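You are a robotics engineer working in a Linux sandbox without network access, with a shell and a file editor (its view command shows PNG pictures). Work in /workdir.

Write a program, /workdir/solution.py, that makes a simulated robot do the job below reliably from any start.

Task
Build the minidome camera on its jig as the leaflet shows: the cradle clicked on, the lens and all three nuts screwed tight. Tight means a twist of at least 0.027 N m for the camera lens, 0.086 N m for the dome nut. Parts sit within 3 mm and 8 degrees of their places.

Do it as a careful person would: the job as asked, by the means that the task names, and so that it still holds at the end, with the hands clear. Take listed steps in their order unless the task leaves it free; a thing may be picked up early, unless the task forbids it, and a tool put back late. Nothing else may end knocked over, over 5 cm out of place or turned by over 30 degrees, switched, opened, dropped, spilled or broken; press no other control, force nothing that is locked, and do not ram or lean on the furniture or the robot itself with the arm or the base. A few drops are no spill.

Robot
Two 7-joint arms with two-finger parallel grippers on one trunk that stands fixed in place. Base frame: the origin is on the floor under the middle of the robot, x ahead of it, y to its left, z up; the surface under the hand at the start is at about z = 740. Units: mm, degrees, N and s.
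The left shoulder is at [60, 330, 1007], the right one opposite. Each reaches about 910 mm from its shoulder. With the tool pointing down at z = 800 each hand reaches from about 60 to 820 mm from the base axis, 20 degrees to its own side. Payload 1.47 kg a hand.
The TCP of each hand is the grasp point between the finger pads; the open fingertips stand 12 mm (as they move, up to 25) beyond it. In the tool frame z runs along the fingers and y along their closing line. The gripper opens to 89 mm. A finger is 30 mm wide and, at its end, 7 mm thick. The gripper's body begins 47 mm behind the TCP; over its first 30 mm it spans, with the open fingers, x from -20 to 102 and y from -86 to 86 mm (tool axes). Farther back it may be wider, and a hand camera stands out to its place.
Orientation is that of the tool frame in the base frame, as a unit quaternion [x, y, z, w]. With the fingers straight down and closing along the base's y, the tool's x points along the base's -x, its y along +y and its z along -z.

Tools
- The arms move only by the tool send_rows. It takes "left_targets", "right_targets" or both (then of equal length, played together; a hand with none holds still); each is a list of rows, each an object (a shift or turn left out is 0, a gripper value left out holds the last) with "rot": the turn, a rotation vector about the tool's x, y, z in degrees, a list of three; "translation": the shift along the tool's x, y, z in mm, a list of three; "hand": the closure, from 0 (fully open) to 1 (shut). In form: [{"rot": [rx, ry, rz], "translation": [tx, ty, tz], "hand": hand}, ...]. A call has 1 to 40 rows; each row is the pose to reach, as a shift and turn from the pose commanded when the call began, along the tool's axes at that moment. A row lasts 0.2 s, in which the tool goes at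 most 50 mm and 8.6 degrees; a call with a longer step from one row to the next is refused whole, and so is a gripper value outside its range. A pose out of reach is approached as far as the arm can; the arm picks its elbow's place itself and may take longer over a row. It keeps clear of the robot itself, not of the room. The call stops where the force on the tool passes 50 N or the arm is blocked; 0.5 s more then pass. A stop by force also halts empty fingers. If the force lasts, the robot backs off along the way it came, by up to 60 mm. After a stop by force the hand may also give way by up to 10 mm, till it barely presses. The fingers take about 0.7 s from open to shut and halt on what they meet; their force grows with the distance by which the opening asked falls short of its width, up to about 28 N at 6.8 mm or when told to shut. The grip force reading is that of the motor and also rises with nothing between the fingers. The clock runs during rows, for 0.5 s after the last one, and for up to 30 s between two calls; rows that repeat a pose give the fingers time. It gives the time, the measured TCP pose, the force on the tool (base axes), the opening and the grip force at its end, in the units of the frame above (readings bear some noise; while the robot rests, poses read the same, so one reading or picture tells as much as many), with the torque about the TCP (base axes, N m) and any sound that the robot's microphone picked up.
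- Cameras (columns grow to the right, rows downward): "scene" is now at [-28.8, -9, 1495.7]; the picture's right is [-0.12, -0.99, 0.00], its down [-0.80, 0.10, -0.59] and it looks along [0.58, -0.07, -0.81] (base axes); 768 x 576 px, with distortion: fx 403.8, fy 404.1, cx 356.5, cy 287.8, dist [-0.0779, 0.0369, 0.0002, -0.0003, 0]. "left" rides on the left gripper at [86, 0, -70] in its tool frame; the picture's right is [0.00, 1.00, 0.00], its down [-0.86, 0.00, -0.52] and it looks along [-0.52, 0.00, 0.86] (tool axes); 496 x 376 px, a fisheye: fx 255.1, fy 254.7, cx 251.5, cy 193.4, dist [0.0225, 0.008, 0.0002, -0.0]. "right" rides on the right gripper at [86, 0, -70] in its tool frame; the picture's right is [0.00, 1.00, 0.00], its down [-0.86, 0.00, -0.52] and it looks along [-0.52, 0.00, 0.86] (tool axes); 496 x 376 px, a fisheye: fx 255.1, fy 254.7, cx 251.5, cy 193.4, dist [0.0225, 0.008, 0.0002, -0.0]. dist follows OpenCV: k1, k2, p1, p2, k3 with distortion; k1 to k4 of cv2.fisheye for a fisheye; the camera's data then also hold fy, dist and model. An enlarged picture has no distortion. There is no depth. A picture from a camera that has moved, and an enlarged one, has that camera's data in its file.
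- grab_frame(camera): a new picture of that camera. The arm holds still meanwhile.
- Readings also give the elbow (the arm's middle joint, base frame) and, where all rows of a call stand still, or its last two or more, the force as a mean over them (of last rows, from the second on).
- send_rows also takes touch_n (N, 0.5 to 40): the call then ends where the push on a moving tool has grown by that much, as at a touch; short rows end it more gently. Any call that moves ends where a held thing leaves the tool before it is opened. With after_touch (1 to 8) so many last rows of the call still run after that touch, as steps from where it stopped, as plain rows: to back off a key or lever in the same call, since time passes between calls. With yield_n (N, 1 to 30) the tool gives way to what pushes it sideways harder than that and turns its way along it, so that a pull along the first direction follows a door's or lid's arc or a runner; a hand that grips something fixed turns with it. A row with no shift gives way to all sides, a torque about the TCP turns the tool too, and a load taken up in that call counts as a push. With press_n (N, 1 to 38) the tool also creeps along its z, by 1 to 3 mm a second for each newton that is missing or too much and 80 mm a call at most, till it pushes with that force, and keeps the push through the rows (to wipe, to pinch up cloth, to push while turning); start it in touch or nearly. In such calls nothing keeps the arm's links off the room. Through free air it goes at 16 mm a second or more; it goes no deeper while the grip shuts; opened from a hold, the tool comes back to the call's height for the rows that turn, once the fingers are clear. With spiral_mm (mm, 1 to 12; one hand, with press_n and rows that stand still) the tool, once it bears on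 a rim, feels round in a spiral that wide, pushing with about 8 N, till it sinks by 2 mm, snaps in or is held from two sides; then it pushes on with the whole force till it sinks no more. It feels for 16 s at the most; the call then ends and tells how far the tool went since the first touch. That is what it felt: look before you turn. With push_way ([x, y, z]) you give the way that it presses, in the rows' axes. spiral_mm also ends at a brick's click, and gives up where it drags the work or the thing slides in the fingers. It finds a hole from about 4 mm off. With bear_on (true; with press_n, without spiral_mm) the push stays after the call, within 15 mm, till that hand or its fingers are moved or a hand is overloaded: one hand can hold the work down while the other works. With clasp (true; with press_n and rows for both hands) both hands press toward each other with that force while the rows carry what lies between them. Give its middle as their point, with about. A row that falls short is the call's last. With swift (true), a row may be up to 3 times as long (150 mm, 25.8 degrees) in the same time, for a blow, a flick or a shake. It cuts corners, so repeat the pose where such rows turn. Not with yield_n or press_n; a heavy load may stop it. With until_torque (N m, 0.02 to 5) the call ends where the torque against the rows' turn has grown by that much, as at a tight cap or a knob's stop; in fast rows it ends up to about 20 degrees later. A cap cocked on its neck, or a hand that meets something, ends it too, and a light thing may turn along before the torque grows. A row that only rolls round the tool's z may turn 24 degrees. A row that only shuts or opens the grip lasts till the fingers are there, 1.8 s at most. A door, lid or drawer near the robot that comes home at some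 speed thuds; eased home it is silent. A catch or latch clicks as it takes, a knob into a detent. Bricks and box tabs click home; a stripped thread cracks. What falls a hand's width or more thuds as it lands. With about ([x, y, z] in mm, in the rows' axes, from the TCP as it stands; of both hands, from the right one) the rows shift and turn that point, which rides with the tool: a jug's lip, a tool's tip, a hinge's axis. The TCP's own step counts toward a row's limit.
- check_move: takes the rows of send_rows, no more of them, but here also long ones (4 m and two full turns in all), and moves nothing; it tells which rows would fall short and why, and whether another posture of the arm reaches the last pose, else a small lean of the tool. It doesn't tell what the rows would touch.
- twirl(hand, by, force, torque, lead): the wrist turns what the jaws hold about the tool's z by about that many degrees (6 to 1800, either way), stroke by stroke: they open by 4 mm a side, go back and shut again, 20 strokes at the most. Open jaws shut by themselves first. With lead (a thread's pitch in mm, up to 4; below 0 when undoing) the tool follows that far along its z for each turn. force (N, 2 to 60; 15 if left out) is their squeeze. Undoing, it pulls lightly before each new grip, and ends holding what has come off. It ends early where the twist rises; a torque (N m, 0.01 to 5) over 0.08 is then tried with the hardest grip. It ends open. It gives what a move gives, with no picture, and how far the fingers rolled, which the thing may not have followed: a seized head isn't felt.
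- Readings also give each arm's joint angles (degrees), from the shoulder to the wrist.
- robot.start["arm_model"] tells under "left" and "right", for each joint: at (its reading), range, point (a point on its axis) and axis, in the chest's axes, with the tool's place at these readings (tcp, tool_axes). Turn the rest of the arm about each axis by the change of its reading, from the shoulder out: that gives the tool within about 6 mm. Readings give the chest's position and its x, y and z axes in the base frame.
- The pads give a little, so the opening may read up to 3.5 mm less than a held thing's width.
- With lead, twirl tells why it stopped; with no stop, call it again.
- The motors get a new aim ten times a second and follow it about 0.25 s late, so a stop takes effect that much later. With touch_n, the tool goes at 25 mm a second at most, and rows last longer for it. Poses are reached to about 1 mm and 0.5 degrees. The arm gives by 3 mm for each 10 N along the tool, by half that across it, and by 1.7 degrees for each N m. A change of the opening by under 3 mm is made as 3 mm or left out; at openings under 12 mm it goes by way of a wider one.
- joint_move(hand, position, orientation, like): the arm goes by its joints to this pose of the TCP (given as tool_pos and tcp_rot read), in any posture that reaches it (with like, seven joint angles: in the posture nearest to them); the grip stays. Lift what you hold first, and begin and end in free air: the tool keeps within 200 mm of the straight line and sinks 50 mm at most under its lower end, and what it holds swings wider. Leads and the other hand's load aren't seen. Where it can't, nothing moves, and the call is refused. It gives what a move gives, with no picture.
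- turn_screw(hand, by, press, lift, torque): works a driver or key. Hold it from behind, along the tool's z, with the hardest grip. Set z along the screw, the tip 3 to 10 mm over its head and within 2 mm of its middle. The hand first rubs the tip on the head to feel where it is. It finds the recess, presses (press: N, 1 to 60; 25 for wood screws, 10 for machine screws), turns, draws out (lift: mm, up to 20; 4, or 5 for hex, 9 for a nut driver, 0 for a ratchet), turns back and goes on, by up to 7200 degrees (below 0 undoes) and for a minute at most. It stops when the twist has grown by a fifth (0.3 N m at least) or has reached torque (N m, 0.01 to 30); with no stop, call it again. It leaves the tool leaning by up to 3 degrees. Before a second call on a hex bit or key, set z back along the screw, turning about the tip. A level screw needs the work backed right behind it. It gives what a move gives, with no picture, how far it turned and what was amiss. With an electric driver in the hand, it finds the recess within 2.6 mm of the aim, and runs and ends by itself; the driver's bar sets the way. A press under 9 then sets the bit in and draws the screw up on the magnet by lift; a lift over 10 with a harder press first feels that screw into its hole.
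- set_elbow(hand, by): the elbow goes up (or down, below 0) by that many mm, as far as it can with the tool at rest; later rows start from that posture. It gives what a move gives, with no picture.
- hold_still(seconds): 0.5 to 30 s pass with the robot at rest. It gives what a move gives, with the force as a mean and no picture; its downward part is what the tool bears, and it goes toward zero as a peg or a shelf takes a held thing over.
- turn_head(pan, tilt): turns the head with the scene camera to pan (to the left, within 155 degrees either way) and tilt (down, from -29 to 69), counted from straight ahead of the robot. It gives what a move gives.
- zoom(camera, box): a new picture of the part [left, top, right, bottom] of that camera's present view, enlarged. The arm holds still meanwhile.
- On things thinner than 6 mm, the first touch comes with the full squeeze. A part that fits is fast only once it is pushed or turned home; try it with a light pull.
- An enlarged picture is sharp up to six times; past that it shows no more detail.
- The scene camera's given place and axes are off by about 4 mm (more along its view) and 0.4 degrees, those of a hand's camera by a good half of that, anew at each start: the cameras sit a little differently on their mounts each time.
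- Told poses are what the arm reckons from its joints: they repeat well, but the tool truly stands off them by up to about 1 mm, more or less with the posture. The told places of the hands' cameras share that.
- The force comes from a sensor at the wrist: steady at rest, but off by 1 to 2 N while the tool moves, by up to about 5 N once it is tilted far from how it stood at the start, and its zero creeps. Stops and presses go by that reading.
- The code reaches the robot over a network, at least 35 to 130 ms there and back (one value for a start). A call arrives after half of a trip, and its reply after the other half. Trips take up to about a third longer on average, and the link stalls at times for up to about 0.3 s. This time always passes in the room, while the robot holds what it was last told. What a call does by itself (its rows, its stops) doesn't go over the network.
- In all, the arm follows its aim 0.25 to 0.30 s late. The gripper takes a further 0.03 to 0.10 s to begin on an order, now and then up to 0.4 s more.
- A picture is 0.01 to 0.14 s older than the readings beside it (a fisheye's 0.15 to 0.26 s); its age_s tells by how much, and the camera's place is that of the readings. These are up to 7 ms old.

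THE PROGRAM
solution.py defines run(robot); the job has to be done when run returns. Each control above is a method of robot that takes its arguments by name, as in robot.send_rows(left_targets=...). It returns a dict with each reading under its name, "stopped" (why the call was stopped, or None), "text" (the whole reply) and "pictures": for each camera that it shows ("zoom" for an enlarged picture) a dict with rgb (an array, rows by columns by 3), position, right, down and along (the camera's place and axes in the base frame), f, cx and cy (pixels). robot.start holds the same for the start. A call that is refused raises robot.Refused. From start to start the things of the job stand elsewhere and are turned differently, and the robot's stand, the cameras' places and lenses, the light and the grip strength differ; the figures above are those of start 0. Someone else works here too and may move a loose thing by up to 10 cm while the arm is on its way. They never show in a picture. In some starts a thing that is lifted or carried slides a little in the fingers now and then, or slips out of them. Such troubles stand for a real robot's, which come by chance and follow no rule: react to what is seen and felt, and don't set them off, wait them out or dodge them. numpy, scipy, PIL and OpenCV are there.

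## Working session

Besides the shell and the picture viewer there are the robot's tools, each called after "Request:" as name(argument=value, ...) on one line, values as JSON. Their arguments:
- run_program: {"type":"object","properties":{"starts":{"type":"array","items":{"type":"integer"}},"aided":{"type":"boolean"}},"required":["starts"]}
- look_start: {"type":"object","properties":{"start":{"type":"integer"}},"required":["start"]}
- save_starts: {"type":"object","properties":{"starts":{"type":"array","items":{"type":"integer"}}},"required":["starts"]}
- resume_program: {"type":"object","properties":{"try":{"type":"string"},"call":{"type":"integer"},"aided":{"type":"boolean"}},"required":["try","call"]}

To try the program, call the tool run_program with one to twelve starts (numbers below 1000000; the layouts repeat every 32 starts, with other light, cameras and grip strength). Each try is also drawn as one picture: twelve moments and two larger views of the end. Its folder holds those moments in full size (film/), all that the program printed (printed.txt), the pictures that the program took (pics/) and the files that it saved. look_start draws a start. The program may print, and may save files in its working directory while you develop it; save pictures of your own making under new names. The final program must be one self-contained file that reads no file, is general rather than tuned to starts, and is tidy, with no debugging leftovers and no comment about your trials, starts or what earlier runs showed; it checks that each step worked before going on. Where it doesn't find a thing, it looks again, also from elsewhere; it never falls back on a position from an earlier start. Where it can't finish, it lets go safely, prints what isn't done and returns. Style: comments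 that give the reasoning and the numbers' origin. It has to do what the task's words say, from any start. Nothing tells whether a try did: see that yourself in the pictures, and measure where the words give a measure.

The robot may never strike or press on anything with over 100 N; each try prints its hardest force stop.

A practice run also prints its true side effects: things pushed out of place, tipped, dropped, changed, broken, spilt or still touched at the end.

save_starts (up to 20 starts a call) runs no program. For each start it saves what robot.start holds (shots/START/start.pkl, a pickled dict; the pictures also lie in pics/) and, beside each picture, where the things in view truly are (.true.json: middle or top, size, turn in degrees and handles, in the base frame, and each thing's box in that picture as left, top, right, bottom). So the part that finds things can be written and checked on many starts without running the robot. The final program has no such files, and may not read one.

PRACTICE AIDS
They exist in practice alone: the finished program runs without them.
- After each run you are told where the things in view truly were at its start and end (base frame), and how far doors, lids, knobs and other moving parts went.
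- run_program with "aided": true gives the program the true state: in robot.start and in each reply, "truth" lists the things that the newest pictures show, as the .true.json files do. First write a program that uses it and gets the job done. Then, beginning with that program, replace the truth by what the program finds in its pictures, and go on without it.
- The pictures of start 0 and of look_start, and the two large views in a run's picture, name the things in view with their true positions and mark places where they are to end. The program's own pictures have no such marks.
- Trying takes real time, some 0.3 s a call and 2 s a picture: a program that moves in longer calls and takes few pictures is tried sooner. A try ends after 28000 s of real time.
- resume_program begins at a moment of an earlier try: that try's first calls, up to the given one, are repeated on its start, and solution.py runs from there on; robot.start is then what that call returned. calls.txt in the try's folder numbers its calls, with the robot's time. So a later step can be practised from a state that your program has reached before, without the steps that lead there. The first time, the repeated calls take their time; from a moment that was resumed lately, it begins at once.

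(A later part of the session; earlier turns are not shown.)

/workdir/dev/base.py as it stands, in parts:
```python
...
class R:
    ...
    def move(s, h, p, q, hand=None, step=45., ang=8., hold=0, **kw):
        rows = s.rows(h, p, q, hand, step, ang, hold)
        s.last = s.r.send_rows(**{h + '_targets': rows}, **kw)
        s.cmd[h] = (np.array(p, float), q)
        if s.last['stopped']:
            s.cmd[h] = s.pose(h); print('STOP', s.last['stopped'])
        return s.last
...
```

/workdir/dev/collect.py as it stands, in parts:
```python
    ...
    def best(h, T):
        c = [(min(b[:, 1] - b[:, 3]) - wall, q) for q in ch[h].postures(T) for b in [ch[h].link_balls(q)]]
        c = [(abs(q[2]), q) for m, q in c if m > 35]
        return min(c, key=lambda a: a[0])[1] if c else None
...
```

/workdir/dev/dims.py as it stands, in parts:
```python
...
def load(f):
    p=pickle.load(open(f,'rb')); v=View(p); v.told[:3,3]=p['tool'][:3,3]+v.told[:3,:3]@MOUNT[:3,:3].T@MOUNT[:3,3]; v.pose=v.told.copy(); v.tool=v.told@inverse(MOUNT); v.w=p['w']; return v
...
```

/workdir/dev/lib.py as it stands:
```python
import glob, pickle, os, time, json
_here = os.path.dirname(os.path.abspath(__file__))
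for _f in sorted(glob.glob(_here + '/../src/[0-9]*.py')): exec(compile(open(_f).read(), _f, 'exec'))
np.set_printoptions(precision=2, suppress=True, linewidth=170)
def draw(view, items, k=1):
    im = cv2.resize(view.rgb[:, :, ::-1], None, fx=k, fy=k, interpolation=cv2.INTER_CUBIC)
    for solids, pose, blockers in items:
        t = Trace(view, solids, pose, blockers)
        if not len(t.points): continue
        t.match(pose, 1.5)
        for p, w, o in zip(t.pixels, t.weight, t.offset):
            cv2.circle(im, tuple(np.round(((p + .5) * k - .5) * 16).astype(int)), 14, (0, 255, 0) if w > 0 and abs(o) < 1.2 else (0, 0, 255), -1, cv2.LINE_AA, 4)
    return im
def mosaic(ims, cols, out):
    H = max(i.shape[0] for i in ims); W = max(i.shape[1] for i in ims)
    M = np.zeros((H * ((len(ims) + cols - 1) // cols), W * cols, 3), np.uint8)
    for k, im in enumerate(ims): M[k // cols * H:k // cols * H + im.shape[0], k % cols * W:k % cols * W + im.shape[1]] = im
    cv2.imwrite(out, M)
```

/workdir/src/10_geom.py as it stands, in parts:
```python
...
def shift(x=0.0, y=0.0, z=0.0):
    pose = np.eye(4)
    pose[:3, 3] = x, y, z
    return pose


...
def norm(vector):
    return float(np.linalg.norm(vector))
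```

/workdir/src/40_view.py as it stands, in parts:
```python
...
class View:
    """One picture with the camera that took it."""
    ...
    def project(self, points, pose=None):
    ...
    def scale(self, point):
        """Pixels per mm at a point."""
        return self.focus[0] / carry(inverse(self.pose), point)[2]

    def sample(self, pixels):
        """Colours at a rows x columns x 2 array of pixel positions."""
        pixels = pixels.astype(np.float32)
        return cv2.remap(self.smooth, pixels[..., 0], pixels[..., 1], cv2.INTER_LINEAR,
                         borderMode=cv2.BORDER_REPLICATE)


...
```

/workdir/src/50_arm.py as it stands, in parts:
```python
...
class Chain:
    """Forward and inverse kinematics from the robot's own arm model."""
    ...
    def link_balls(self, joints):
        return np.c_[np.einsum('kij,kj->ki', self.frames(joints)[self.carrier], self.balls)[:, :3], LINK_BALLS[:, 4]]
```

Request:
run_program(starts=[0,33,35,4,5,38,8,10,43,12,13,14], aided=true)

```text
start 0: the program ran to its end; ended at 11 s after 14 calls; force stops 0; side effects: none; picture: runs/006_start0/film.png
truly, at the start (base frame, mm): dome base middle [450.0, -53.0, 756.0], turned 93.0 degrees; blue sealing ring middle [748.0, 151.0, 754.0], turned -90.0 degrees; camera board middle [607.0, 177.0, 746.0], turned -30.0 degrees; sensor block middle [340.0, 188.0, 750.0], turned 99.0 degrees; infrared ring middle [361.0, -315.0, 744.0], turned -104.0 degrees; lens hood middle [840.0, -314.0, 745.0], turned -23.0 degrees; dome cover middle [746.0, -187.0, 768.0], turned -73.0 degrees; sensor cradle middle [541.0, 70.0, 749.0], turned 94.0 degrees; camera lens middle [558.0, -299.0, 749.0], turned 53.0 degrees; dome nut middle [711.0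, -382.0, 747.0], turned -92.0 degrees; dome nut middle [666.0, -344.0, 747.0], turned -66.0 degrees; dome nut middle [577.0, -159.0, 747.0], turned 57.0 degrees
truly, at the end (base frame, mm): dome base middle [450.0, -53.0, 756.0], turned 93.0 degrees; blue sealing ring middle [748.0, 151.0, 754.0], turned -90.0 degrees; camera board middle [607.0, 177.0, 746.0], turned -30.0 degrees; sensor block middle [340.0, 188.0, 750.0], turned 99.0 degrees; infrared ring middle [361.0, -315.0, 744.0], turned -104.0 degrees; lens hood middle [840.0, -314.0, 745.0], turned -23.0 degrees; dome cover middle [746.0, -187.0, 768.0], turned -73.0 degrees; sensor cradle middle [541.0, 70.0, 749.0], turned 94.0 degrees; camera lens middle [558.0, -299.0, 749.0], turned 53.0 degrees; dome nut middle [711.0, -382.0, 747.0], turned -92.0 degrees; dome nut middle [666.0, -344.0, 747.0], turned -66.0 degrees; dome nut middle [577.0, -159.0, 747.0], turned 57.0 degrees
None [ -0. -31.  -0. 110.  -0. 101.  90.] [ -2.  -31.4   1.3 110.3   0.6 100.9  89.1]
None [  5. -31.   0. 110.   0. 101. -85.] [  5.9 -31.2  -0.7 110.1  -0.2 101.  -84.7]

start 33: the program ran to its end; ended at 9 s after 14 calls; force stops 0; side effects: none; picture: runs/006_start33/film.png
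truly, at the start (base frame, mm): dome base middle [396.0, 86.0, 756.0], turned -75.0 degrees; blue sealing ring middle [748.0, 151.0, 754.0], turned -90.0 degrees; camera board middle [621.0, 213.0, 746.0], turned 15.0 degrees; sensor block middle [529.0, 334.0, 750.0], turned -146.0 degrees; infrared ring middle [788.0, -149.0, 744.0], turned -62.0 degrees; lens hood middle [493.0, -310.0, 745.0], turned 61.0 degrees; dome cover middle [673.0, -210.0, 768.0], turned -100.0 degrees; sensor cradle middle [562.0, 256.0, 749.0], turned 90.0 degrees; camera lens middle [668.0, 106.0, 749.0], turned 149.0 degrees; dome nut middle [776.0, -362.0, 747.0], turned 165.0 degrees; dome nut middle [506.0, -360.0, 747.0], turned 90.0 degrees; dome nut middle [579.0, -405.0, 747.0], turned -21.0 degrees; yellow network plug middle [661.0, 426.0, 746.0], turned -90.0 degrees
truly, at the end (base frame, mm): dome base middle [396.0, 86.0, 756.0], turned -75.0 degrees; blue sealing ring middle [748.0, 151.0, 754.0], turned -90.0 degrees; camera board middle [621.0, 213.0, 746.0], turned 15.0 degrees; sensor block middle [529.0, 334.0, 750.0], turned -146.0 degrees; infrared ring middle [788.0, -149.0, 744.0], turned -62.0 degrees; lens hood middle [493.0, -310.0, 745.0], turned 61.0 degrees; dome cover middle [673.0, -210.0, 768.0], turned -100.0 degrees; sensor cradle middle [562.0, 256.0, 749.0], turned 90.0 degrees; camera lens middle [668.0, 106.0, 749.0], turned 149.0 degrees; dome nut middle [776.0, -362.0, 747.0], turned 165.0 degrees; dome nut middle [506.0, -360.0, 747.0], turned 90.0 degrees; dome nut middle [579.0, -405.0, 747.0], turned -21.0 degrees
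None [ -0. -31.   0. 110.   0. 101.  90.] [ -1.2 -31.2   0.8 110.    0.3 101.3  89.6]
None [  5. -31.  -0. 110.  -0. 101. -85.] [  6.4 -31.2  -1.  110.1  -0.4 101.1 -84.7]

start 35: the program ran to its end; ended at 10 s after 14 calls; force stops 0; side effects: none; picture: runs/006_start35/film.png
truly, at the start (base frame, mm): dome base middle [533.0, 124.0, 756.0], turned -172.0 degrees; blue sealing ring middle [749.0, 54.0, 754.0], turned -90.0 degrees; camera board middle [727.0, 242.0, 746.0], turned -41.0 degrees; sensor block middle [498.0, 243.0, 750.0], turned 104.0 degrees; infrared ring middle [568.0, -350.0, 744.0], turned -137.0 degrees; lens hood middle [488.0, -488.0, 745.0], turned -18.0 degrees; dome cover middle [739.0, -337.0, 768.0], turned -2.0 degrees; sensor cradle middle [635.0, 92.0, 749.0], turned -57.0 degrees; camera lens middle [559.0, -491.0, 749.0], turned 4.0 degrees; dome nut middle [525.0, -179.0, 747.0], turned 168.0 degrees; dome nut middle [427.0, -387.0, 747.0], turned -61.0 degrees; dome nut middle [643.0, -346.0, 747.0], turned 151.0 degrees; yellow network plug middle [661.0, 326.0, 746.0], turned -90.0 degrees; green power plug middle [660.0, 391.0, 746.0], turned -90.0 degrees; green power lead middle [579.0, 469.0, 743.0]
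truly, at the end (base frame, mm): dome base middle [533.0, 124.0, 756.0], turned -172.0 degrees; blue sealing ring middle [749.0, 54.0, 754.0], turned -90.0 degrees; camera board middle [727.0, 242.0, 746.0], turned -41.0 degrees; sensor block middle [498.0, 243.0, 750.0], turned 104.0 degrees; infrared ring middle [568.0, -350.0, 744.0], turned -137.0 degrees; lens hood middle [488.0, -488.0, 745.0], turned -18.0 degrees; dome cover middle [739.0, -337.0, 768.0], turned -2.0 degrees; sensor cradle middle [635.0, 92.0, 749.0], turned -57.0 degrees; camera lens middle [559.0, -491.0, 749.0], turned 4.0 degrees; dome nut middle [525.0, -179.0, 747.0], turned 168.0 degrees; dome nut middle [427.0, -387.0, 747.0], turned -61.0 degrees; dome nut middle [643.0, -346.0, 747.0], turned 151.0 degrees
None [  0. -31.   0. 110.   0. 101.  90.] [ -0.7 -31.2   0.5 110.2   0.2 101.   89.7]
None [  5. -31.  -0. 110.   0. 101. -85.] [  6.1 -30.9  -0.7 109.9  -0.3 101.2 -84.3]

start 4: the program ran to its end; ended at 10 s after 14 calls; force stops 0; side effects: none; picture: runs/006_start4/film.png
truly, at the start (base frame, mm): dome base middle [468.0, 176.0, 756.0], turned 24.0 degrees; blue sealing ring middle [748.0, 151.0, 754.0], turned -90.0 degrees; camera board middle [601.0, 299.0, 746.0], turned 20.0 degrees; sensor block middle [712.0, 318.0, 750.0], turned 134.0 degrees; infrared ring middle [583.0, -279.0, 744.0], turned 165.0 degrees; lens hood middle [597.0, -203.0, 745.0], turned -90.0 degrees; dome cover middle [734.0, -204.0, 768.0], turned 42.0 degrees; sensor cradle middle [788.0, 45.0, 749.0], turned -40.0 degrees; camera lens middle [471.0, -197.0, 749.0], turned 25.0 degrees; dome nut middle [715.0, -323.0, 747.0], turned 37.0 degrees; dome nut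 middle [820.0, -315.0, 747.0], turned -156.0 degrees; dome nut middle [608.0, -160.0, 747.0], turned -93.0 degrees
truly, at the end (base frame, mm): dome base middle [468.0, 176.0, 756.0], turned 24.0 degrees; blue sealing ring middle [748.0, 151.0, 754.0], turned -90.0 degrees; camera board middle [601.0, 299.0, 746.0], turned 20.0 degrees; sensor block middle [712.0, 318.0, 750.0], turned 134.0 degrees; infrared ring middle [583.0, -279.0, 744.0], turned 165.0 degrees; lens hood middle [597.0, -203.0, 745.0], turned -90.0 degrees; dome cover middle [734.0, -204.0, 768.0], turned 42.0 degrees; sensor cradle middle [788.0, 45.0, 749.0], turned -40.0 degrees; camera lens middle [471.0, -197.0, 749.0], turned 25.0 degrees; dome nut middle [715.0, -323.0, 747.0], turned 37.0 degrees; dome nut middle [820.0, -315.0, 747.0], turned -156.0 degrees; dome nut middle [608.0, -160.0, 747.0], turned -93.0 degrees
None [ -0. -31.   0. 110.   0. 101.  90.] [ -2.5 -31.2   1.5 110.1   0.8 101.3  88.9]
None [  5. -31.  -0. 110.  -0. 101. -85.] [  6.1 -31.1  -0.7 110.   -0.4 101.1 -84.4]

start 5: the program ran to its end; ended at 10 s after 14 calls; force stops 0; side effects: none; picture: runs/006_start5/film.png
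truly, at the start (base frame, mm): dome base middle [503.0, 317.0, 756.0], turned -5.0 degrees; blue sealing ring middle [748.0, 101.0, 754.0], turned -90.0 degrees; camera board middle [665.0, -66.0, 758.0], turned -120.0 degrees; sensor block middle [379.0, 78.0, 750.0], turned -92.0 degrees; infrared ring middle [677.0, -370.0, 744.0], turned 120.0 degrees; lens hood middle [456.0, -346.0, 745.0], turned 19.0 degrees; dome cover middle [689.0, -269.0, 768.0], turned -88.0 degrees; sensor cradle middle [622.0, 160.0, 749.0], turned 160.0 degrees; camera lens middle [427.0, -297.0, 749.0], turned -110.0 degrees; dome nut middle [593.0, -443.0, 747.0], turned 131.0 degrees; dome nut middle [769.0, -81.0, 747.0], turned -152.0 degrees; dome nut middle [804.0, -173.0, 747.0], turned -64.0 degrees; yellow network plug middle [661.0, 376.0, 746.0], turned -90.0 degrees
truly, at the end (base frame, mm): dome base middle [503.0, 317.0, 756.0], turned -5.0 degrees; blue sealing ring middle [748.0, 101.0, 754.0], turned -90.0 degrees; camera board middle [665.0, -66.0, 758.0], turned -120.0 degrees; sensor block middle [379.0, 78.0, 750.0], turned -92.0 degrees; infrared ring middle [677.0, -370.0, 744.0], turned 120.0 degrees; lens hood middle [456.0, -346.0, 745.0], turned 19.0 degrees; dome cover middle [689.0, -269.0, 768.0], turned -88.0 degrees; sensor cradle middle [622.0, 160.0, 749.0], turned 160.0 degrees; camera lens middle [427.0, -297.0, 749.0], turned -110.0 degrees; dome nut middle [593.0, -443.0, 747.0], turned 131.0 degrees; dome nut middle [769.0, -81.0, 747.0], turned -152.0 degrees; dome nut middle [804.0, -173.0, 747.0], turned -64.0 degrees
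None [ -0. -31.   0. 110.   0. 101.  90.] [ -2.1 -31.3   1.3 110.3   0.7 101.   89.3]
None [  5. -31.  -0. 110.  -0. 101. -85.] [  6.1 -31.1  -0.8 109.9  -0.3 101.2 -84.7]

start 38: the program ran to its end; ended at 10 s after 14 calls; force stops 0; side effects: none; picture: runs/006_start38/film.png
truly, at the start (base frame, mm): dome base middle [560.0, 165.0, 756.0], turned -116.0 degrees; blue sealing ring middle [748.0, 151.0, 754.0], turned -90.0 degrees; camera board middle [498.0, 400.0, 746.0], turned 37.0 degrees; sensor block middle [347.0, 238.0, 750.0], turned -8.0 degrees; infrared ring middle [428.0, -38.0, 744.0], turned -78.0 degrees; lens hood middle [740.0, -408.0, 745.0], turned -11.0 degrees; dome cover middle [711.0, -201.0, 768.0], turned 166.0 degrees; sensor cradle middle [766.0, -62.0, 749.0], turned 95.0 degrees; camera lens middle [575.0, -240.0, 749.0], turned 60.0 degrees; dome nut middle [771.0, -323.0, 747.0], turned -145.0 degrees; dome nut middle [538.0, -298.0, 747.0], turned -86.0 degrees; dome nut middle [587.0, -428.0, 747.0], turned -105.0 degrees; yellow network plug middle [662.0, 426.0, 746.0], turned -90.0 degrees; green power plug middle [660.0, 491.0, 746.0], turned -90.0 degrees; green power lead middle [579.0, 569.0, 743.0]
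truly, at the end (base frame, mm): dome base middle [560.0, 165.0, 756.0], turned -116.0 degrees; blue sealing ring middle [748.0, 151.0, 754.0], turned -90.0 degrees; camera board middle [498.0, 400.0, 746.0], turned 37.0 degrees; sensor block middle [347.0, 238.0, 750.0], turned -8.0 degrees; infrared ring middle [428.0, -38.0, 744.0], turned -78.0 degrees; lens hood middle [740.0, -408.0, 745.0], turned -11.0 degrees; dome cover middle [711.0, -201.0, 768.0], turned 166.0 degrees; sensor cradle middle [766.0, -62.0, 749.0], turned 95.0 degrees; camera lens middle [575.0, -240.0, 749.0], turned 60.0 degrees; dome nut middle [771.0, -323.0, 747.0], turned -145.0 degrees; dome nut middle [538.0, -298.0, 747.0], turned -86.0 degrees; dome nut middle [587.0, -428.0, 747.0], turned -105.0 degrees
None [ -0. -31.   0. 110.   0. 101.  90.] [ -1.3 -31.3   0.9 110.    0.3 101.3  89.4]
None [  5. -31.  -0. 110.  -0. 101. -85.] [  6.1 -31.2  -0.7 110.   -0.3 101.1 -84.7]

start 8: the program ran to its end; ended at 10 s after 14 calls; force stops 0; side effects: none; picture: runs/006_start8/film.png
truly, at the start (base frame, mm): dome base middle [450.0, 67.0, 756.0], turned -60.0 degrees; blue sealing ring middle [748.0, 51.0, 754.0], turned -90.0 degrees; camera board middle [786.0, -145.0, 746.0], turned -24.0 degrees; sensor block middle [773.0, 174.0, 750.0], turned -13.0 degrees; infrared ring middle [612.0, -433.0, 744.0], turned 110.0 degrees; lens hood middle [671.0, -509.0, 745.0], turned 128.0 degrees; dome cover middle [481.0, -96.0, 768.0], turned -105.0 degrees; sensor cradle middle [595.0, 121.0, 749.0], turned 71.0 degrees; camera lens middle [667.0, 41.0, 749.0], turned -22.0 degrees; dome nut middle [769.0, -257.0, 747.0], turned 96.0 degrees; dome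 nut middle [746.0, -296.0, 747.0], turned -86.0 degrees; dome nut middle [691.0, -351.0, 747.0], turned 100.0 degrees; yellow network plug middle [662.0, 326.0, 746.0], turned -90.0 degrees; green power plug middle [660.0, 391.0, 746.0], turned -90.0 degrees; drying sachet carton middle [878.0, -514.0, 757.0], turned -152.0 degrees; green power lead middle [579.0, 469.0, 743.0]
truly, at the end (base frame, mm): dome base middle [450.0, 67.0, 756.0], turned -60.0 degrees; blue sealing ring middle [748.0, 51.0, 754.0], turned -90.0 degrees; camera board middle [786.0, -145.0, 746.0], turned -24.0 degrees; sensor block middle [773.0, 174.0, 750.0], turned -13.0 degrees; infrared ring middle [612.0, -433.0, 744.0], turned 110.0 degrees; lens hood middle [671.0, -509.0, 745.0], turned 128.0 degrees; dome cover middle [481.0, -96.0, 768.0], turned -105.0 degrees; sensor cradle middle [595.0, 121.0, 749.0], turned 71.0 degrees; camera lens middle [667.0, 41.0, 749.0], turned -22.0 degrees; dome nut middle [769.0, -257.0, 747.0], turned 96.0 degrees; dome nut middle [746.0, -296.0, 747.0], turned -86.0 degrees; dome nut middle [691.0, -351.0, 747.0], turned 100.0 degrees
None [ -0. -31.  -0. 110.  -0. 101.  90.] [ -0.5 -31.1   0.4 109.9   0.  101.3  89.7]
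stopped (right hand): the arm was blocked (forearm on something outside); the commanded pose is now the measured one [  5. -31.  -0. 110.  -0. 101. -85.] [  81.2  -31.3  -68.2  106.8  -25.4   81.6 -140.3]

start 10: the program ran to its end; ended at 11 s after 14 calls; force stops 0; side effects: none; picture: runs/006_start10/film.png
truly, at the start (base frame, mm): dome base middle [508.0, 143.0, 756.0], turned 18.0 degrees; blue sealing ring middle [748.0, 151.0, 754.0], turned -90.0 degrees; camera board middle [743.0, -32.0, 754.0], turned 27.0 degrees; sensor block middle [678.0, 217.0, 750.0], turned 3.0 degrees; infrared ring middle [430.0, -352.0, 744.0], turned 138.0 degrees; lens hood middle [781.0, -255.0, 745.0], turned -130.0 degrees; dome cover middle [655.0, -227.0, 768.0], turned 1.0 degrees; sensor cradle middle [547.0, 332.0, 749.0], turned -52.0 degrees; camera lens middle [411.0, -133.0, 749.0], turned 109.0 degrees; dome nut middle [478.0, -106.0, 747.0], turned 130.0 degrees; dome nut middle [770.0, -120.0, 747.0], turned 49.0 degrees; dome nut middle [756.0, -159.0, 747.0], turned -125.0 degrees; yellow network plug middle [661.0, 426.0, 746.0], turned -90.0 degrees; green power plug middle [660.0, 491.0, 746.0], turned -90.0 degrees
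truly, at the end (base frame, mm): dome base middle [508.0, 143.0, 756.0], turned 18.0 degrees; blue sealing ring middle [748.0, 151.0, 754.0], turned -90.0 degrees; camera board middle [743.0, -32.0, 754.0], turned 27.0 degrees; sensor block middle [678.0, 217.0, 750.0], turned 3.0 degrees; infrared ring middle [430.0, -352.0, 744.0], turned 138.0 degrees; lens hood middle [781.0, -255.0, 745.0], turned -130.0 degrees; dome cover middle [655.0, -227.0, 768.0], turned 1.0 degrees; sensor cradle middle [547.0, 332.0, 749.0], turned -52.0 degrees; camera lens middle [411.0, -133.0, 749.0], turned 109.0 degrees; dome nut middle [478.0, -106.0, 747.0], turned 130.0 degrees; dome nut middle [770.0, -120.0, 747.0], turned 49.0 degrees; dome nut middle [756.0, -159.0, 747.0], turned -125.0 degrees
None [  0. -31.  -0. 110.   0. 101.  90.] [ -1.  -31.3   0.6 110.2   0.3 101.   89.4]
None [  5. -31.  -0. 110.  -0. 101. -85.] [ 5.600e+00 -3.090e+01 -5.000e-01  1.099e+02 -1.000e-01  1.011e+02
 -8.500e+01]

start 43: the program ran to its end; ended at 9 s after 14 calls; force stops 0; side effects: none; picture: runs/006_start43/film.png
truly, at the start (base frame, mm): dome base middle [459.0, 137.0, 756.0], turned -157.0 degrees; blue sealing ring middle [748.0, 151.0, 754.0], turned -90.0 degrees; camera board middle [364.0, 342.0, 746.0], turned 88.0 degrees; sensor block middle [645.0, 305.0, 750.0], turned 51.0 degrees; infrared ring middle [502.0, 10.0, 744.0], turned 55.0 degrees; lens hood middle [568.0, -304.0, 745.0], turned -144.0 degrees; dome cover middle [739.0, -225.0, 768.0], turned 98.0 degrees; sensor cradle middle [661.0, 95.0, 749.0], turned -92.0 degrees; camera lens middle [796.0, -25.0, 749.0], turned -89.0 degrees; dome nut middle [444.0, -6.0, 747.0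], turned 9.0 degrees; dome nut middle [590.0, -167.0, 747.0], turned -111.0 degrees; dome nut middle [521.0, -216.0, 747.0], turned -82.0 degrees
truly, at the end (base frame, mm): dome base middle [459.0, 137.0, 756.0], turned -157.0 degrees; blue sealing ring middle [748.0, 151.0, 754.0], turned -90.0 degrees; camera board middle [364.0, 342.0, 746.0], turned 88.0 degrees; sensor block middle [645.0, 305.0, 750.0], turned 51.0 degrees; infrared ring middle [502.0, 10.0, 744.0], turned 55.0 degrees; lens hood middle [568.0, -304.0, 745.0], turned -144.0 degrees; dome cover middle [739.0, -225.0, 768.0], turned 98.0 degrees; sensor cradle middle [661.0, 95.0, 749.0], turned -92.0 degrees; camera lens middle [796.0, -25.0, 749.0], turned -89.0 degrees; dome nut middle [444.0, -6.0, 747.0], turned 9.0 degrees; dome nut middle [590.0, -167.0, 747.0], turned -111.0 degrees; dome nut middle [521.0, -216.0, 747.0], turned -82.0 degrees
None [  0. -31.   0. 110.  -0. 101.  90.] [-7.000e-01 -3.130e+01  5.000e-01  1.102e+02  1.000e-01  1.010e+02
  8.970e+01]
None [  5. -31.  -0. 110.   0. 101. -85.] [  6.2 -31.2  -0.9 110.1  -0.4 101.  -84.8]

start 12: the program ran to its end; ended at 10 s after 14 calls; force stops 0; side effects: none; picture: runs/006_start12/film.png
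truly, at the start (base frame, mm): dome base middle [472.0, -34.0, 756.0], turned 30.0 degrees; blue sealing ring middle [748.0, 151.0, 754.0], turned -90.0 degrees; camera board middle [541.0, 216.0, 746.0], turned 100.0 degrees; sensor block middle [899.0, 297.0, 750.0], turned 140.0 degrees; infrared ring middle [368.0, -216.0, 744.0], turned 171.0 degrees; lens hood middle [532.0, -211.0, 745.0], turned 138.0 degrees; dome cover middle [667.0, -222.0, 768.0], turned -150.0 degrees; sensor cradle middle [547.0, 146.0, 749.0], turned 154.0 degrees; camera lens middle [508.0, -264.0, 749.0], turned -40.0 degrees; dome nut middle [607.0, -411.0, 747.0], turned -42.0 degrees; dome nut middle [432.0, -194.0, 747.0], turned -25.0 degrees; dome nut middle [758.0, -348.0, 747.0], turned -180.0 degrees
truly, at the end (base frame, mm): dome base middle [472.0, -34.0, 756.0], turned 30.0 degrees; blue sealing ring middle [748.0, 151.0, 754.0], turned -90.0 degrees; camera board middle [541.0, 216.0, 746.0], turned 100.0 degrees; sensor block middle [899.0, 297.0, 750.0], turned 140.0 degrees; infrared ring middle [368.0, -216.0, 744.0], turned 171.0 degrees; lens hood middle [532.0, -211.0, 745.0], turned 138.0 degrees; dome cover middle [667.0, -222.0, 768.0], turned -150.0 degrees; sensor cradle middle [547.0, 146.0, 749.0], turned 154.0 degrees; camera lens middle [508.0, -264.0, 749.0], turned -40.0 degrees; dome nut middle [607.0, -411.0, 747.0], turned -42.0 degrees; dome nut middle [432.0, -194.0, 747.0], turned -25.0 degrees; dome nut middle [758.0, -348.0, 747.0], turned -180.0 degrees
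None [  0. -31.   0. 110.  -0. 101.  90.] [ -2.2 -31.4   1.2 110.3   0.9 100.9  88.9]
None [  5. -31.  -0. 110.  -0. 101. -85.] [  5.9 -30.9  -0.7 109.9  -0.2 101.1 -84.8]

start 13: the program ran to its end; ended at 13 s after 14 calls; force stops 0; side effects: none; picture: runs/006_start13/film.png
truly, at the start (base frame, mm): dome base middle [445.0, -121.0, 756.0], turned 163.0 degrees; blue sealing ring middle [748.0, 51.0, 754.0], turned -90.0 degrees; camera board middle [640.0, 147.0, 746.0], turned 22.0 degrees; sensor block middle [657.0, 12.0, 750.0], turned 164.0 degrees; infrared ring middle [600.0, -416.0, 744.0], turned 124.0 degrees; lens hood middle [664.0, -342.0, 745.0], turned -33.0 degrees; dome cover middle [481.0, -488.0, 768.0], turned -21.0 degrees; sensor cradle middle [783.0, 253.0, 749.0], turned -76.0 degrees; camera lens middle [775.0, -180.0, 749.0], turned 104.0 degrees; dome nut middle [718.0, -280.0, 747.0], turned -1.0 degrees; dome nut middle [770.0, -546.0, 747.0], turned -106.0 degrees; dome nut middle [586.0, -261.0, 747.0], turned 88.0 degrees; yellow network plug middle [661.0, 326.0, 746.0], turned -90.0 degrees; drying sachet carton middle [878.0, -514.0, 757.0], turned -152.0 degrees
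truly, at the end (base frame, mm): dome base middle [445.0, -121.0, 756.0], turned 163.0 degrees; blue sealing ring middle [748.0, 51.0, 754.0], turned -90.0 degrees; camera board middle [640.0, 147.0, 746.0], turned 22.0 degrees; sensor block middle [657.0, 12.0, 750.0], turned 164.0 degrees; infrared ring middle [600.0, -416.0, 744.0], turned 124.0 degrees; lens hood middle [664.0, -342.0, 745.0], turned -33.0 degrees; dome cover middle [481.0, -488.0, 768.0], turned -21.0 degrees; sensor cradle middle [783.0, 253.0, 749.0], turned -76.0 degrees; camera lens middle [775.0, -180.0, 749.0], turned 104.0 degrees; dome nut middle [718.0, -280.0, 747.0], turned -1.0 degrees; dome nut middle [770.0, -546.0, 747.0], turned -106.0 degrees; dome nut middle [586.0, -261.0, 747.0], turned 88.0 degrees
None [ -0. -31.  -0. 110.  -0. 101.  90.] [ -1.3 -31.4   0.8 110.3   0.4 101.   89.6]
None [  5. -31.  -0. 110.  -0. 101. -85.] [  6.7 -31.2  -0.9 110.2  -0.7 100.9 -84.2]

start 14: the program ran to its end; ended at 13 s after 14 calls; force stops 0; side effects: none; picture: runs/006_start14/film.png
truly, at the start (base frame, mm): dome base middle [506.0, -128.0, 756.0], turned -32.0 degrees; blue sealing ring middle [798.0, 101.0, 754.0], turned -90.0 degrees; camera board middle [695.0, 259.0, 746.0], turned 92.0 degrees; sensor block middle [452.0, 100.0, 750.0], turned 121.0 degrees; infrared ring middle [642.0, -326.0, 744.0], turned 173.0 degrees; lens hood middle [622.0, -243.0, 745.0], turned 145.0 degrees; dome cover middle [772.0, -221.0, 768.0], turned 30.0 degrees; sensor cradle middle [501.0, 161.0, 749.0], turned 63.0 degrees; camera lens middle [649.0, 138.0, 749.0], turned -24.0 degrees; dome nut middle [511.0, -317.0, 747.0], turned -81.0 degrees; dome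 nut middle [483.0, -382.0, 747.0], turned 40.0 degrees; dome nut middle [709.0, -340.0, 747.0], turned -114.0 degrees
truly, at the end (base frame, mm): dome base middle [506.0, -128.0, 756.0], turned -32.0 degrees; blue sealing ring middle [798.0, 101.0, 754.0], turned -90.0 degrees; camera board middle [695.0, 259.0, 746.0], turned 92.0 degrees; sensor block middle [452.0, 100.0, 750.0], turned 121.0 degrees; infrared ring middle [642.0, -326.0, 744.0], turned 173.0 degrees; lens hood middle [622.0, -243.0, 745.0], turned 145.0 degrees; dome cover middle [772.0, -221.0, 768.0], turned 30.0 degrees; sensor cradle middle [501.0, 161.0, 749.0], turned 63.0 degrees; camera lens middle [649.0, 138.0, 749.0], turned -24.0 degrees; dome nut middle [511.0, -317.0, 747.0], turned -81.0 degrees; dome nut middle [483.0, -382.0, 747.0], turned 40.0 degrees; dome nut middle [709.0, -340.0, 747.0], turned -114.0 degrees
None [  0. -31.   0. 110.   0. 101.  90.] [ -2.2 -31.4   1.3 110.3   0.7 100.9  89. ]
None [  5. -31.  -0. 110.  -0. 101. -85.] [  5.7 -31.3  -0.5 110.2  -0.2 100.9 -84.8]
```

```bash
cd /workdir; cat runs/006_start8/calls.txt | cut -c1-330 | head -6; python3 - <<'E'
import sys; sys.path.insert(0,'dev')
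from lib import *
for s in range(16):
    o=pickle.load(open(f'shots/{s}/start.pkl','rb'))
    ch=Chain(o['arm_model']['right'],shift(0,0,1007)); q=np.array(o['right_joint angles']); b=ch.link_balls(q)
    print(s,q,np.array(o['left_joint angles']),round((b[:,1]-b[:,3]).min()))
E
```

```text
1 0.1 s zoom
2 0.2 s zoom
3 5.8 s joint_move
4 8.2 s joint_move
5 9.3 s turn_head
6 9.4 s grab_frame
0 [  20.4  -22.1   -2.2  119.3   -0.8   82.7 -161.6] [  25.9   -5.8    2.9  119.1    0.3   66.6 -151.2] -473
1 [-91.  -25.8  77.8 107.7  25.7  79.2 160.2] [  40.8   -7.7  -11.7  116.5   -1.7   71.  -150.3] -381
2 [  30.7  -26.2   -0.8  121.6   -0.4   84.5 -150. ] [  22.4   -3.3    8.5  113.     0.5   70.2 -149.2] -487
3 [  82.5  -28.2  -48.1  117.5  -20.9   82.7 -139.1] [  43.4  -16.6   -6.4  117.    -1.9   79.5 -142.3] -548
4 [  46.2  -16.6  -20.3  118.9   -5.8   76.9 -152. ] [  56.2  -19.7  -29.1  119.4   -9.6   78.1 -149.4] -485
5 [  62.3  -25.   -33.8  117.5  -13.7   83.8 -147.5] [  31.9   -6.5   -2.6  113.2   -0.3   73.3 -150.6] -530
6 [  21.5  -32.7    3.6  143.5    2.1   69.2 -156.3] [ -25.3   21.5   46.7   94.   -16.3   71.6 -155.4] -486
7 [-103.   -25.5   87.7  105.3   26.2   77.2  158.3] [  40.1  -11.   -13.   120.3   -2.6   70.4 -151.9] -399
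8 [ 106.8  -35.1  -89.5  105.   -36.    78.  -154. ] [  73.3  -15.5  -42.9  120.8  -11.1   71.1 -144.9] -585
9 [  20.1  -22.9   -2.4  125.7   -1.    77.3 -161.9] [  15.8   -1.7    2.9  116.     0.1   65.6 -161.3] -474
10 [  21.9  -30.9    4.2  141.1    2.3   69.7 -155.3] [  77.   -23.7  -53.4  122.2  -19.7   73.4 -148.2] -482
11 [  50.   -17.7  -12.2  114.7   -3.7   82.6 -141.2] [  77.7  -26.2  -46.5  123.2  -19.4   76.2 -141.1] -477
12 [  19.   -35.6    4.2  138.1    2.5   77.4 -158.1] [  61.3  -25.3  -23.   121.    -9.7   82.6 -138.5] -486
13 [-26.9  -3.6  13.  118.3   0.9  65.3 165.6] [  10.7   15.9   27.    90.3   -7.4   75.6 -141.3] -500
14 [-65.6 -37.6  56.1 127.1  31.2  78.1 157. ] [  27.4   -5.4    2.4  111.9    0.2   73.4 -150.2] -350
15 [  50.8  -12.4  -35.7  120.    -7.6   70.3 -161.6] [  25.4   -4.     5.   115.8    0.3   68.1 -149.6] -486
```

View /workdir/runs/006_start8/film.png

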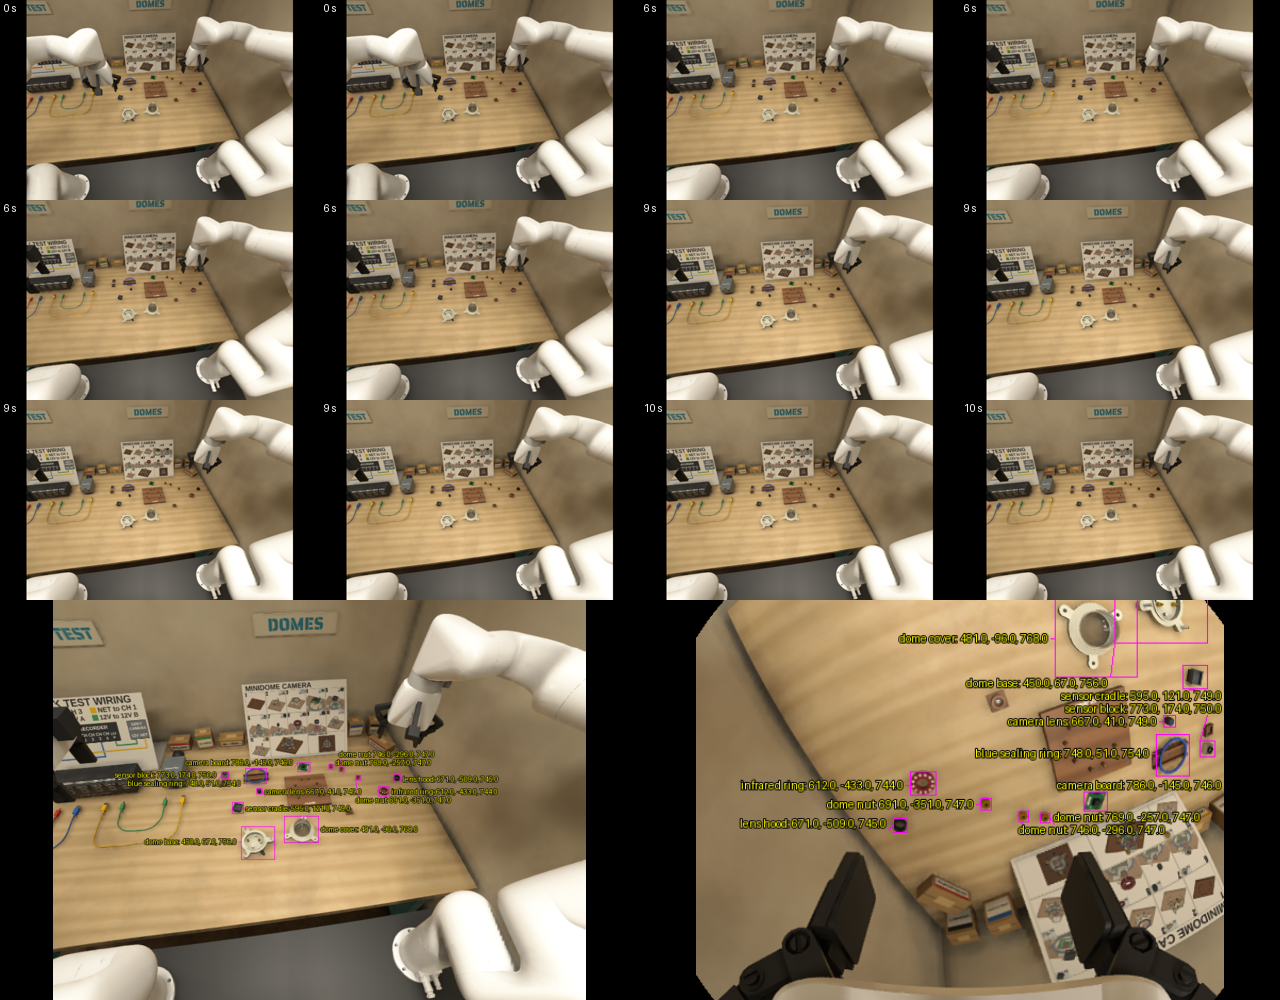

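```bash
cd /workdir
python3 - <<'E'
import sys; sys.path.insert(0,'dev')
from lib import *
for s,wall in ((8,-588),(3,-585),(5,-538),(2,-488),(4,-488),(15,-488)):
    o=pickle.load(open(f'shots/{s}/start.pkl','rb'))
    ch=Chain(o['arm_model']['right'],shift(0,0,1007)); q=np.array(o['right_joint angles']); e=np.array([5,-31,0,110,0,101,-85])
    print(s,[round((lambda b:(b[:,1]-b[:,3]).min()-wall)(ch.link_balls(q+(e-q)*t))) for t in np.linspace(0,1,11)])
    if s==8: b=ch.link_balls(np.array([81.2,-31.3,-68.2,106.8,-25.4,81.6,-140.3])); print(b[:,1]-b[:,3]-wall)
def mosaic_of(views,x0,x1,y0,y1,z,k=1):
    X,Y=np.meshgrid(np.arange(x1,x0,-1/k),np.arange(y1,y0,-1/k),indexing='ij'); P=np.c_[X.ravel(),Y.ravel(),np.full(X.size,z)]
    out=np.zeros((*X.shape,3),np.float32); best=np.full(X.shape,0.)
    for v in views:
        u=v.project(P); m=np.minimum(u,v.size-1-u).min(1).reshape(X.shape); c=v.sample(u.reshape(*X.shape,2)); t=m>best; out[t]=c[t]; best[t]=m[t]
    return out.astype(np.uint8)
ims=[]
for s in (0,10,13,14):
    d=pickle.load(open(f'runs/006_start{s}/survey.pkl','rb')); V=[View(t) for t in d['tiles']]
    r=[t for t in d['scene']['truth'] if 'sealing' in t['name']][0]['centre']; dx,dy=r[0]-748,r[1]-151
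    ims.append(mosaic_of(V,250+dx,1020+dx,-540+dy,500+dy,740,.75)[:,:,::-1]); print(V[0].size,[round(v.scale(np.array([600,0,740])),2) for v in V])
mosaic(ims,2,'pics/a.png')
E
```

```text
8 [3, -4, -7, -4, 3, 14, 30, 50, 74, 99, 126]
[ 75.02  62.64   3.6    5.84   9.81  55.14  92.74  91.77  90.43 107.25 148.84 160.19 168.21]
3 [37, 35, 35, 38, 43, 51, 62, 74, 89, 105, 123]
5 [8, 8, 10, 13, 18, 25, 32, 41, 52, 63, 76]
2 [1, 2, 3, 5, 6, 9, 11, 15, 18, 22, 26]
4 [3, 0, -2, -3, -3, -1, 2, 6, 11, 18, 26]
15 [2, -3, -6, -8, -8, -7, -3, 1, 8, 16, 26]
[768 576] [np.float64(1.55), np.float64(1.41), np.float64(1.39), np.float64(1.49), np.float64(1.71), np.float64(1.61), np.float64(1.6), np.float64(1.67)]
[768 576] [np.float64(1.55), np.float64(1.41), np.float64(1.4), np.float64(1.5), np.float64(1.7), np.float64(1.62), np.float64(1.6), np.float64(1.66)]
[768 576] [np.float64(1.54), np.float64(1.41), np.float64(1.4), np.float64(1.49), np.float64(1.72), np.float64(1.62), np.float64(1.59), np.float64(1.66)]
[768 576] [np.float64(1.55), np.float64(1.42), np.float64(1.4), np.float64(1.49), np.float64(1.71), np.float64(1.61), np.float64(1.6), np.float64(1.66)]
```

View /workdir/pics/a.png

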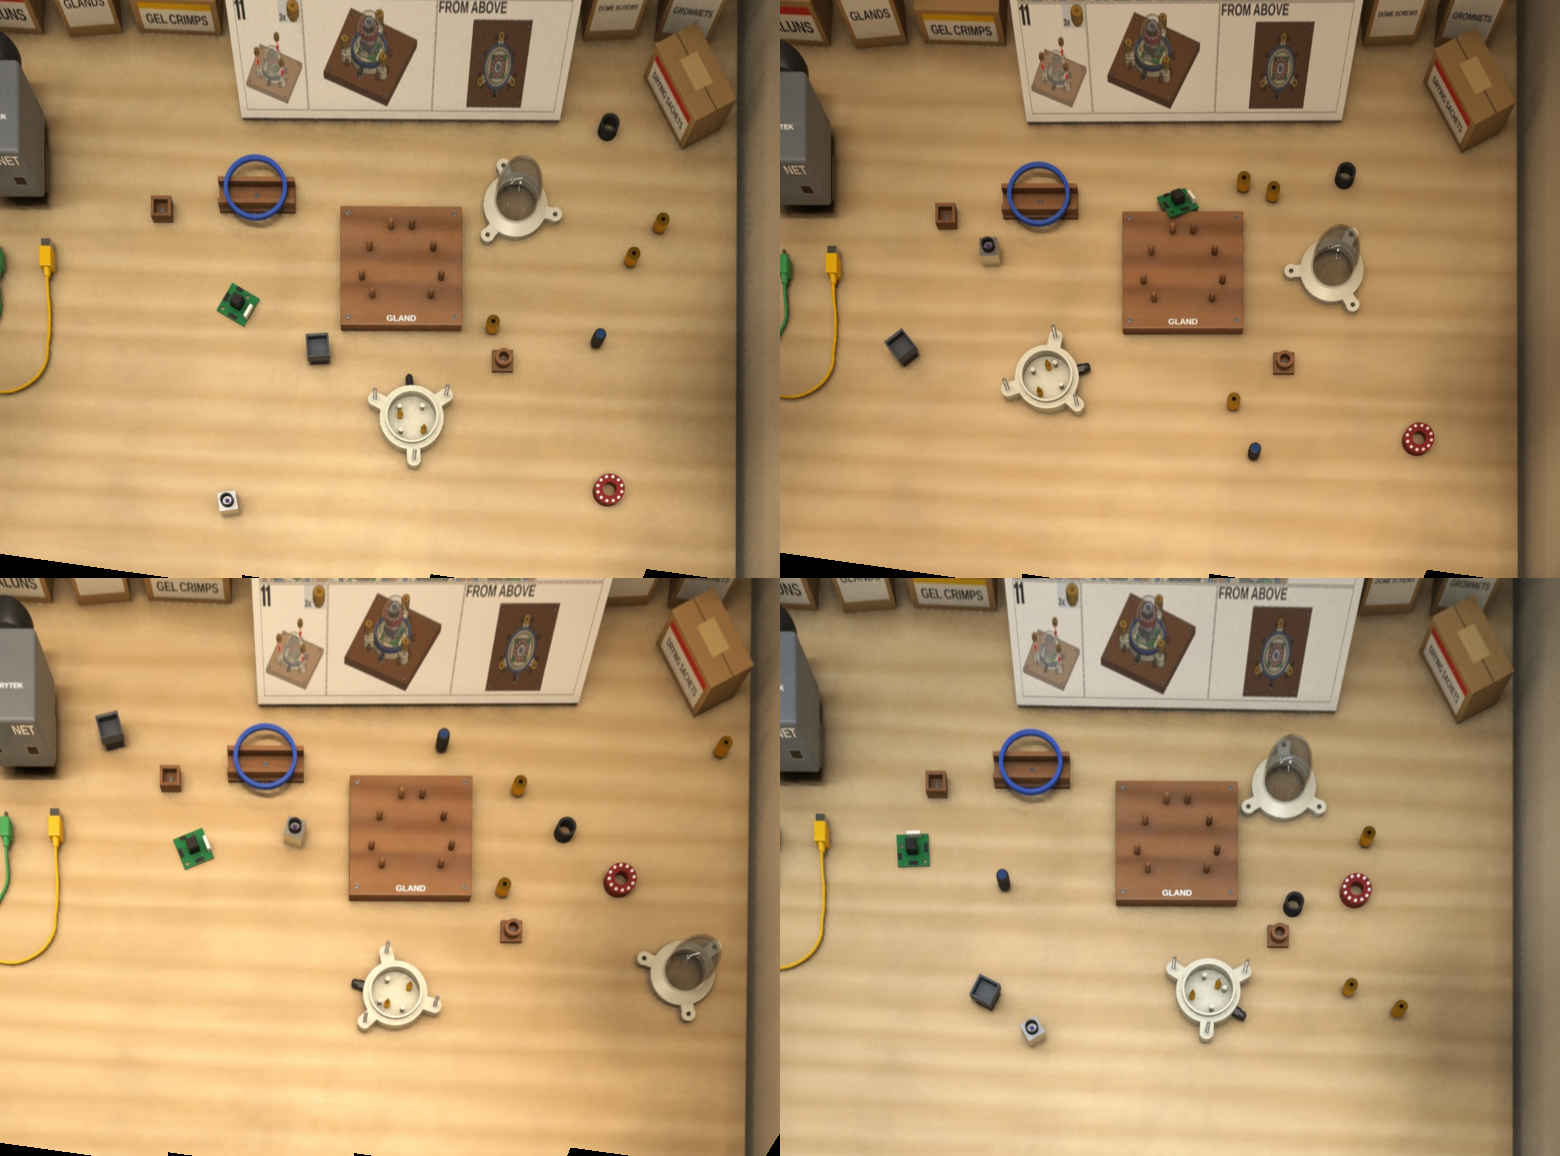

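```bash
cd /workdir; cat > /tmp/c.py <<'E'
import sys; sys.path.insert(0,'dev')
from lib import *
def mosaic_of(views,x0,x1,y0,y1,z,k=1):
    X,Y=np.meshgrid(np.arange(x1,x0,-1/k),np.arange(y1,y0,-1/k),indexing='ij'); P=np.c_[X.ravel(),Y.ravel(),np.full(X.size,z)]
    out=np.zeros((*X.shape,3),np.float32); best=np.full(X.shape,0.)
    for v in views:
        u=v.project(P); m=np.minimum(u,v.size-1-u).min(1).reshape(X.shape); c=v.sample(u.reshape(*X.shape,2)); t=m>best; out[t]=c[t]; best[t]=m[t]
    return out
rows=[]; names=['dome base','dome cover','blue sealing ring','camera board','sensor cradle','sensor block','camera lens','infrared ring','lens hood','dome nut']
st={}
for f in sorted(glob.glob('runs/006_start*/survey.pkl')):
    d=pickle.load(open(f,'rb')); V=[View(t) for t in d['tiles']]
    M=mosaic_of(V,280,980,-620,520,745); wood=np.median(M[200:600,150:950].reshape(-1,3),0)
    L=np.log((M+4)/(wood+4)); F=np.dstack([L[...,1],L[...,0]-L[...,1],L[...,2]-L[...,1]])
    row=[]; 
    T={t['name']:t for t in d['scene']['truth']}; r=T['blue sealing ring']['centre']; T['jig']=dict(centre=[r[0]-98,r[1]-190,0])
    for n in names+['jig']:
        c=T[n]['centre']; i,j=int(980-c[0]-4),int(520-c[1]); h=60 if n in('dome base','dome cover','blue sealing ring') else 30
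        row.append(cv2.resize(np.clip(M[i-h:i+h,j-h:j+h]/wood*170,0,255),(120,120)))
        h=dict(zip(names+['jig'],(25,45,41,20,11,11,6,18,11,6,30)))[n]; p=F[i-h:i+h,j-h:j+h].reshape(-1,3); p=p[np.linalg.norm(p*[.3,1,1],axis=1)>.17]
        st.setdefault(n,[]).append(np.median(p,0))
    w=F[420:680,150:950].reshape(-1,3)
    print(f[9:16],wood.round(),round(V[0].grain,2),np.percentile(w,[4,96],axis=0).T.ravel()); rows.append(np.hstack(row))
for n in st: a=np.array(st[n]); print(n,a.min(0),np.median(a,0),a.max(0))
cv2.imwrite('pics/a.png',np.vstack(rows)[:,:,::-1])
E
python3 /tmp/c.py
```

```text
start0/ [202. 165. 112.] 1.08 [-0.24  0.24 -0.06  0.02 -0.03  0.16]
start10 [189. 149.  98.] 0.52 [-0.24  0.25 -0.05  0.02 -0.03  0.11]
start12 [194. 162. 113.] 1.06 [-0.29  0.24 -0.12  0.02 -0.03  0.17]
start13 [236. 188. 127.] 0.78 [-0.24  0.15 -0.09  0.02 -0.04  0.07]
start14 [206. 176. 131.] 1.0 [-0.29  0.19 -0.08  0.02 -0.04  0.13]
start33 [184. 147. 101.] 0.5 [-0.24  0.21 -0.04  0.02 -0.03  0.1 ]
start35 [211. 173. 117.] 1.14 [-0.25  0.2  -0.04  0.02 -0.04  0.06]
start38 [238. 191. 131.] 1.03 [-0.27  0.25 -0.18  0.03 -0.03  0.06]
start4/ [188. 153. 103.] 0.97 [-0.16  0.27 -0.04  0.02 -0.03  0.07]
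start43 [204. 173. 123.] 0.92 [-0.24  0.21 -0.11  0.02 -0.04  0.11]
start5/ [173. 143.  99.] 0.72 [-0.22  0.22 -0.04  0.02 -0.03  0.09]
start8/ [202. 163. 110.] 0.79 [-0.14  0.19 -0.13  0.01 -0.03  0.19]
dome base [ 0.17 -0.16  0.19] [ 0.21 -0.13  0.2 ] [ 0.27 -0.13  0.21]
dome cover [-0.58 -0.12  0.14] [-0.4  -0.11  0.17] [-0.21 -0.09  0.18]
blue sealing ring [-0.79  0.14 -0.04] [-0.74  0.16 -0.02] [-0.7   0.17 -0.  ]
camera board [-0.74 -0.82 -0.19] [-0.59 -0.69 -0.13] [-0.43 -0.42 -0.1 ]
sensor cradle [-1.25 -0.19  0.05] [-0.7  -0.18  0.34] [-0.62 -0.01  0.36]
sensor block [-1.23 -0.16  0.2 ] [-0.36 -0.12  0.27] [ 0.12 -0.07  0.32]
camera lens [-1.51 -0.45 -0.06] [-1.23 -0.03  0.12] [-0.85  0.04  0.7 ]
infrared ring [-1.39  0.54  0.04] [-1.21  0.62  0.25] [-0.88  0.66  0.29]
lens hood [-1.72 -0.09  0.14] [-1.39 -0.06  0.19] [-1.18 -0.04  0.21]
dome nut [-0.96  0.16 -1.27] [-0.78  0.2  -0.99] [-0.65  0.27 -0.55]
jig [-0.58  0.18 -0.07] [-0.52  0.19 -0.06] [-0.46  0.19 -0.05][ WARN:0@8.321] global loadsave.cpp:1063 imwrite_ Unsupported depth image for selected encoder is fallbacked to CV_8U.
```

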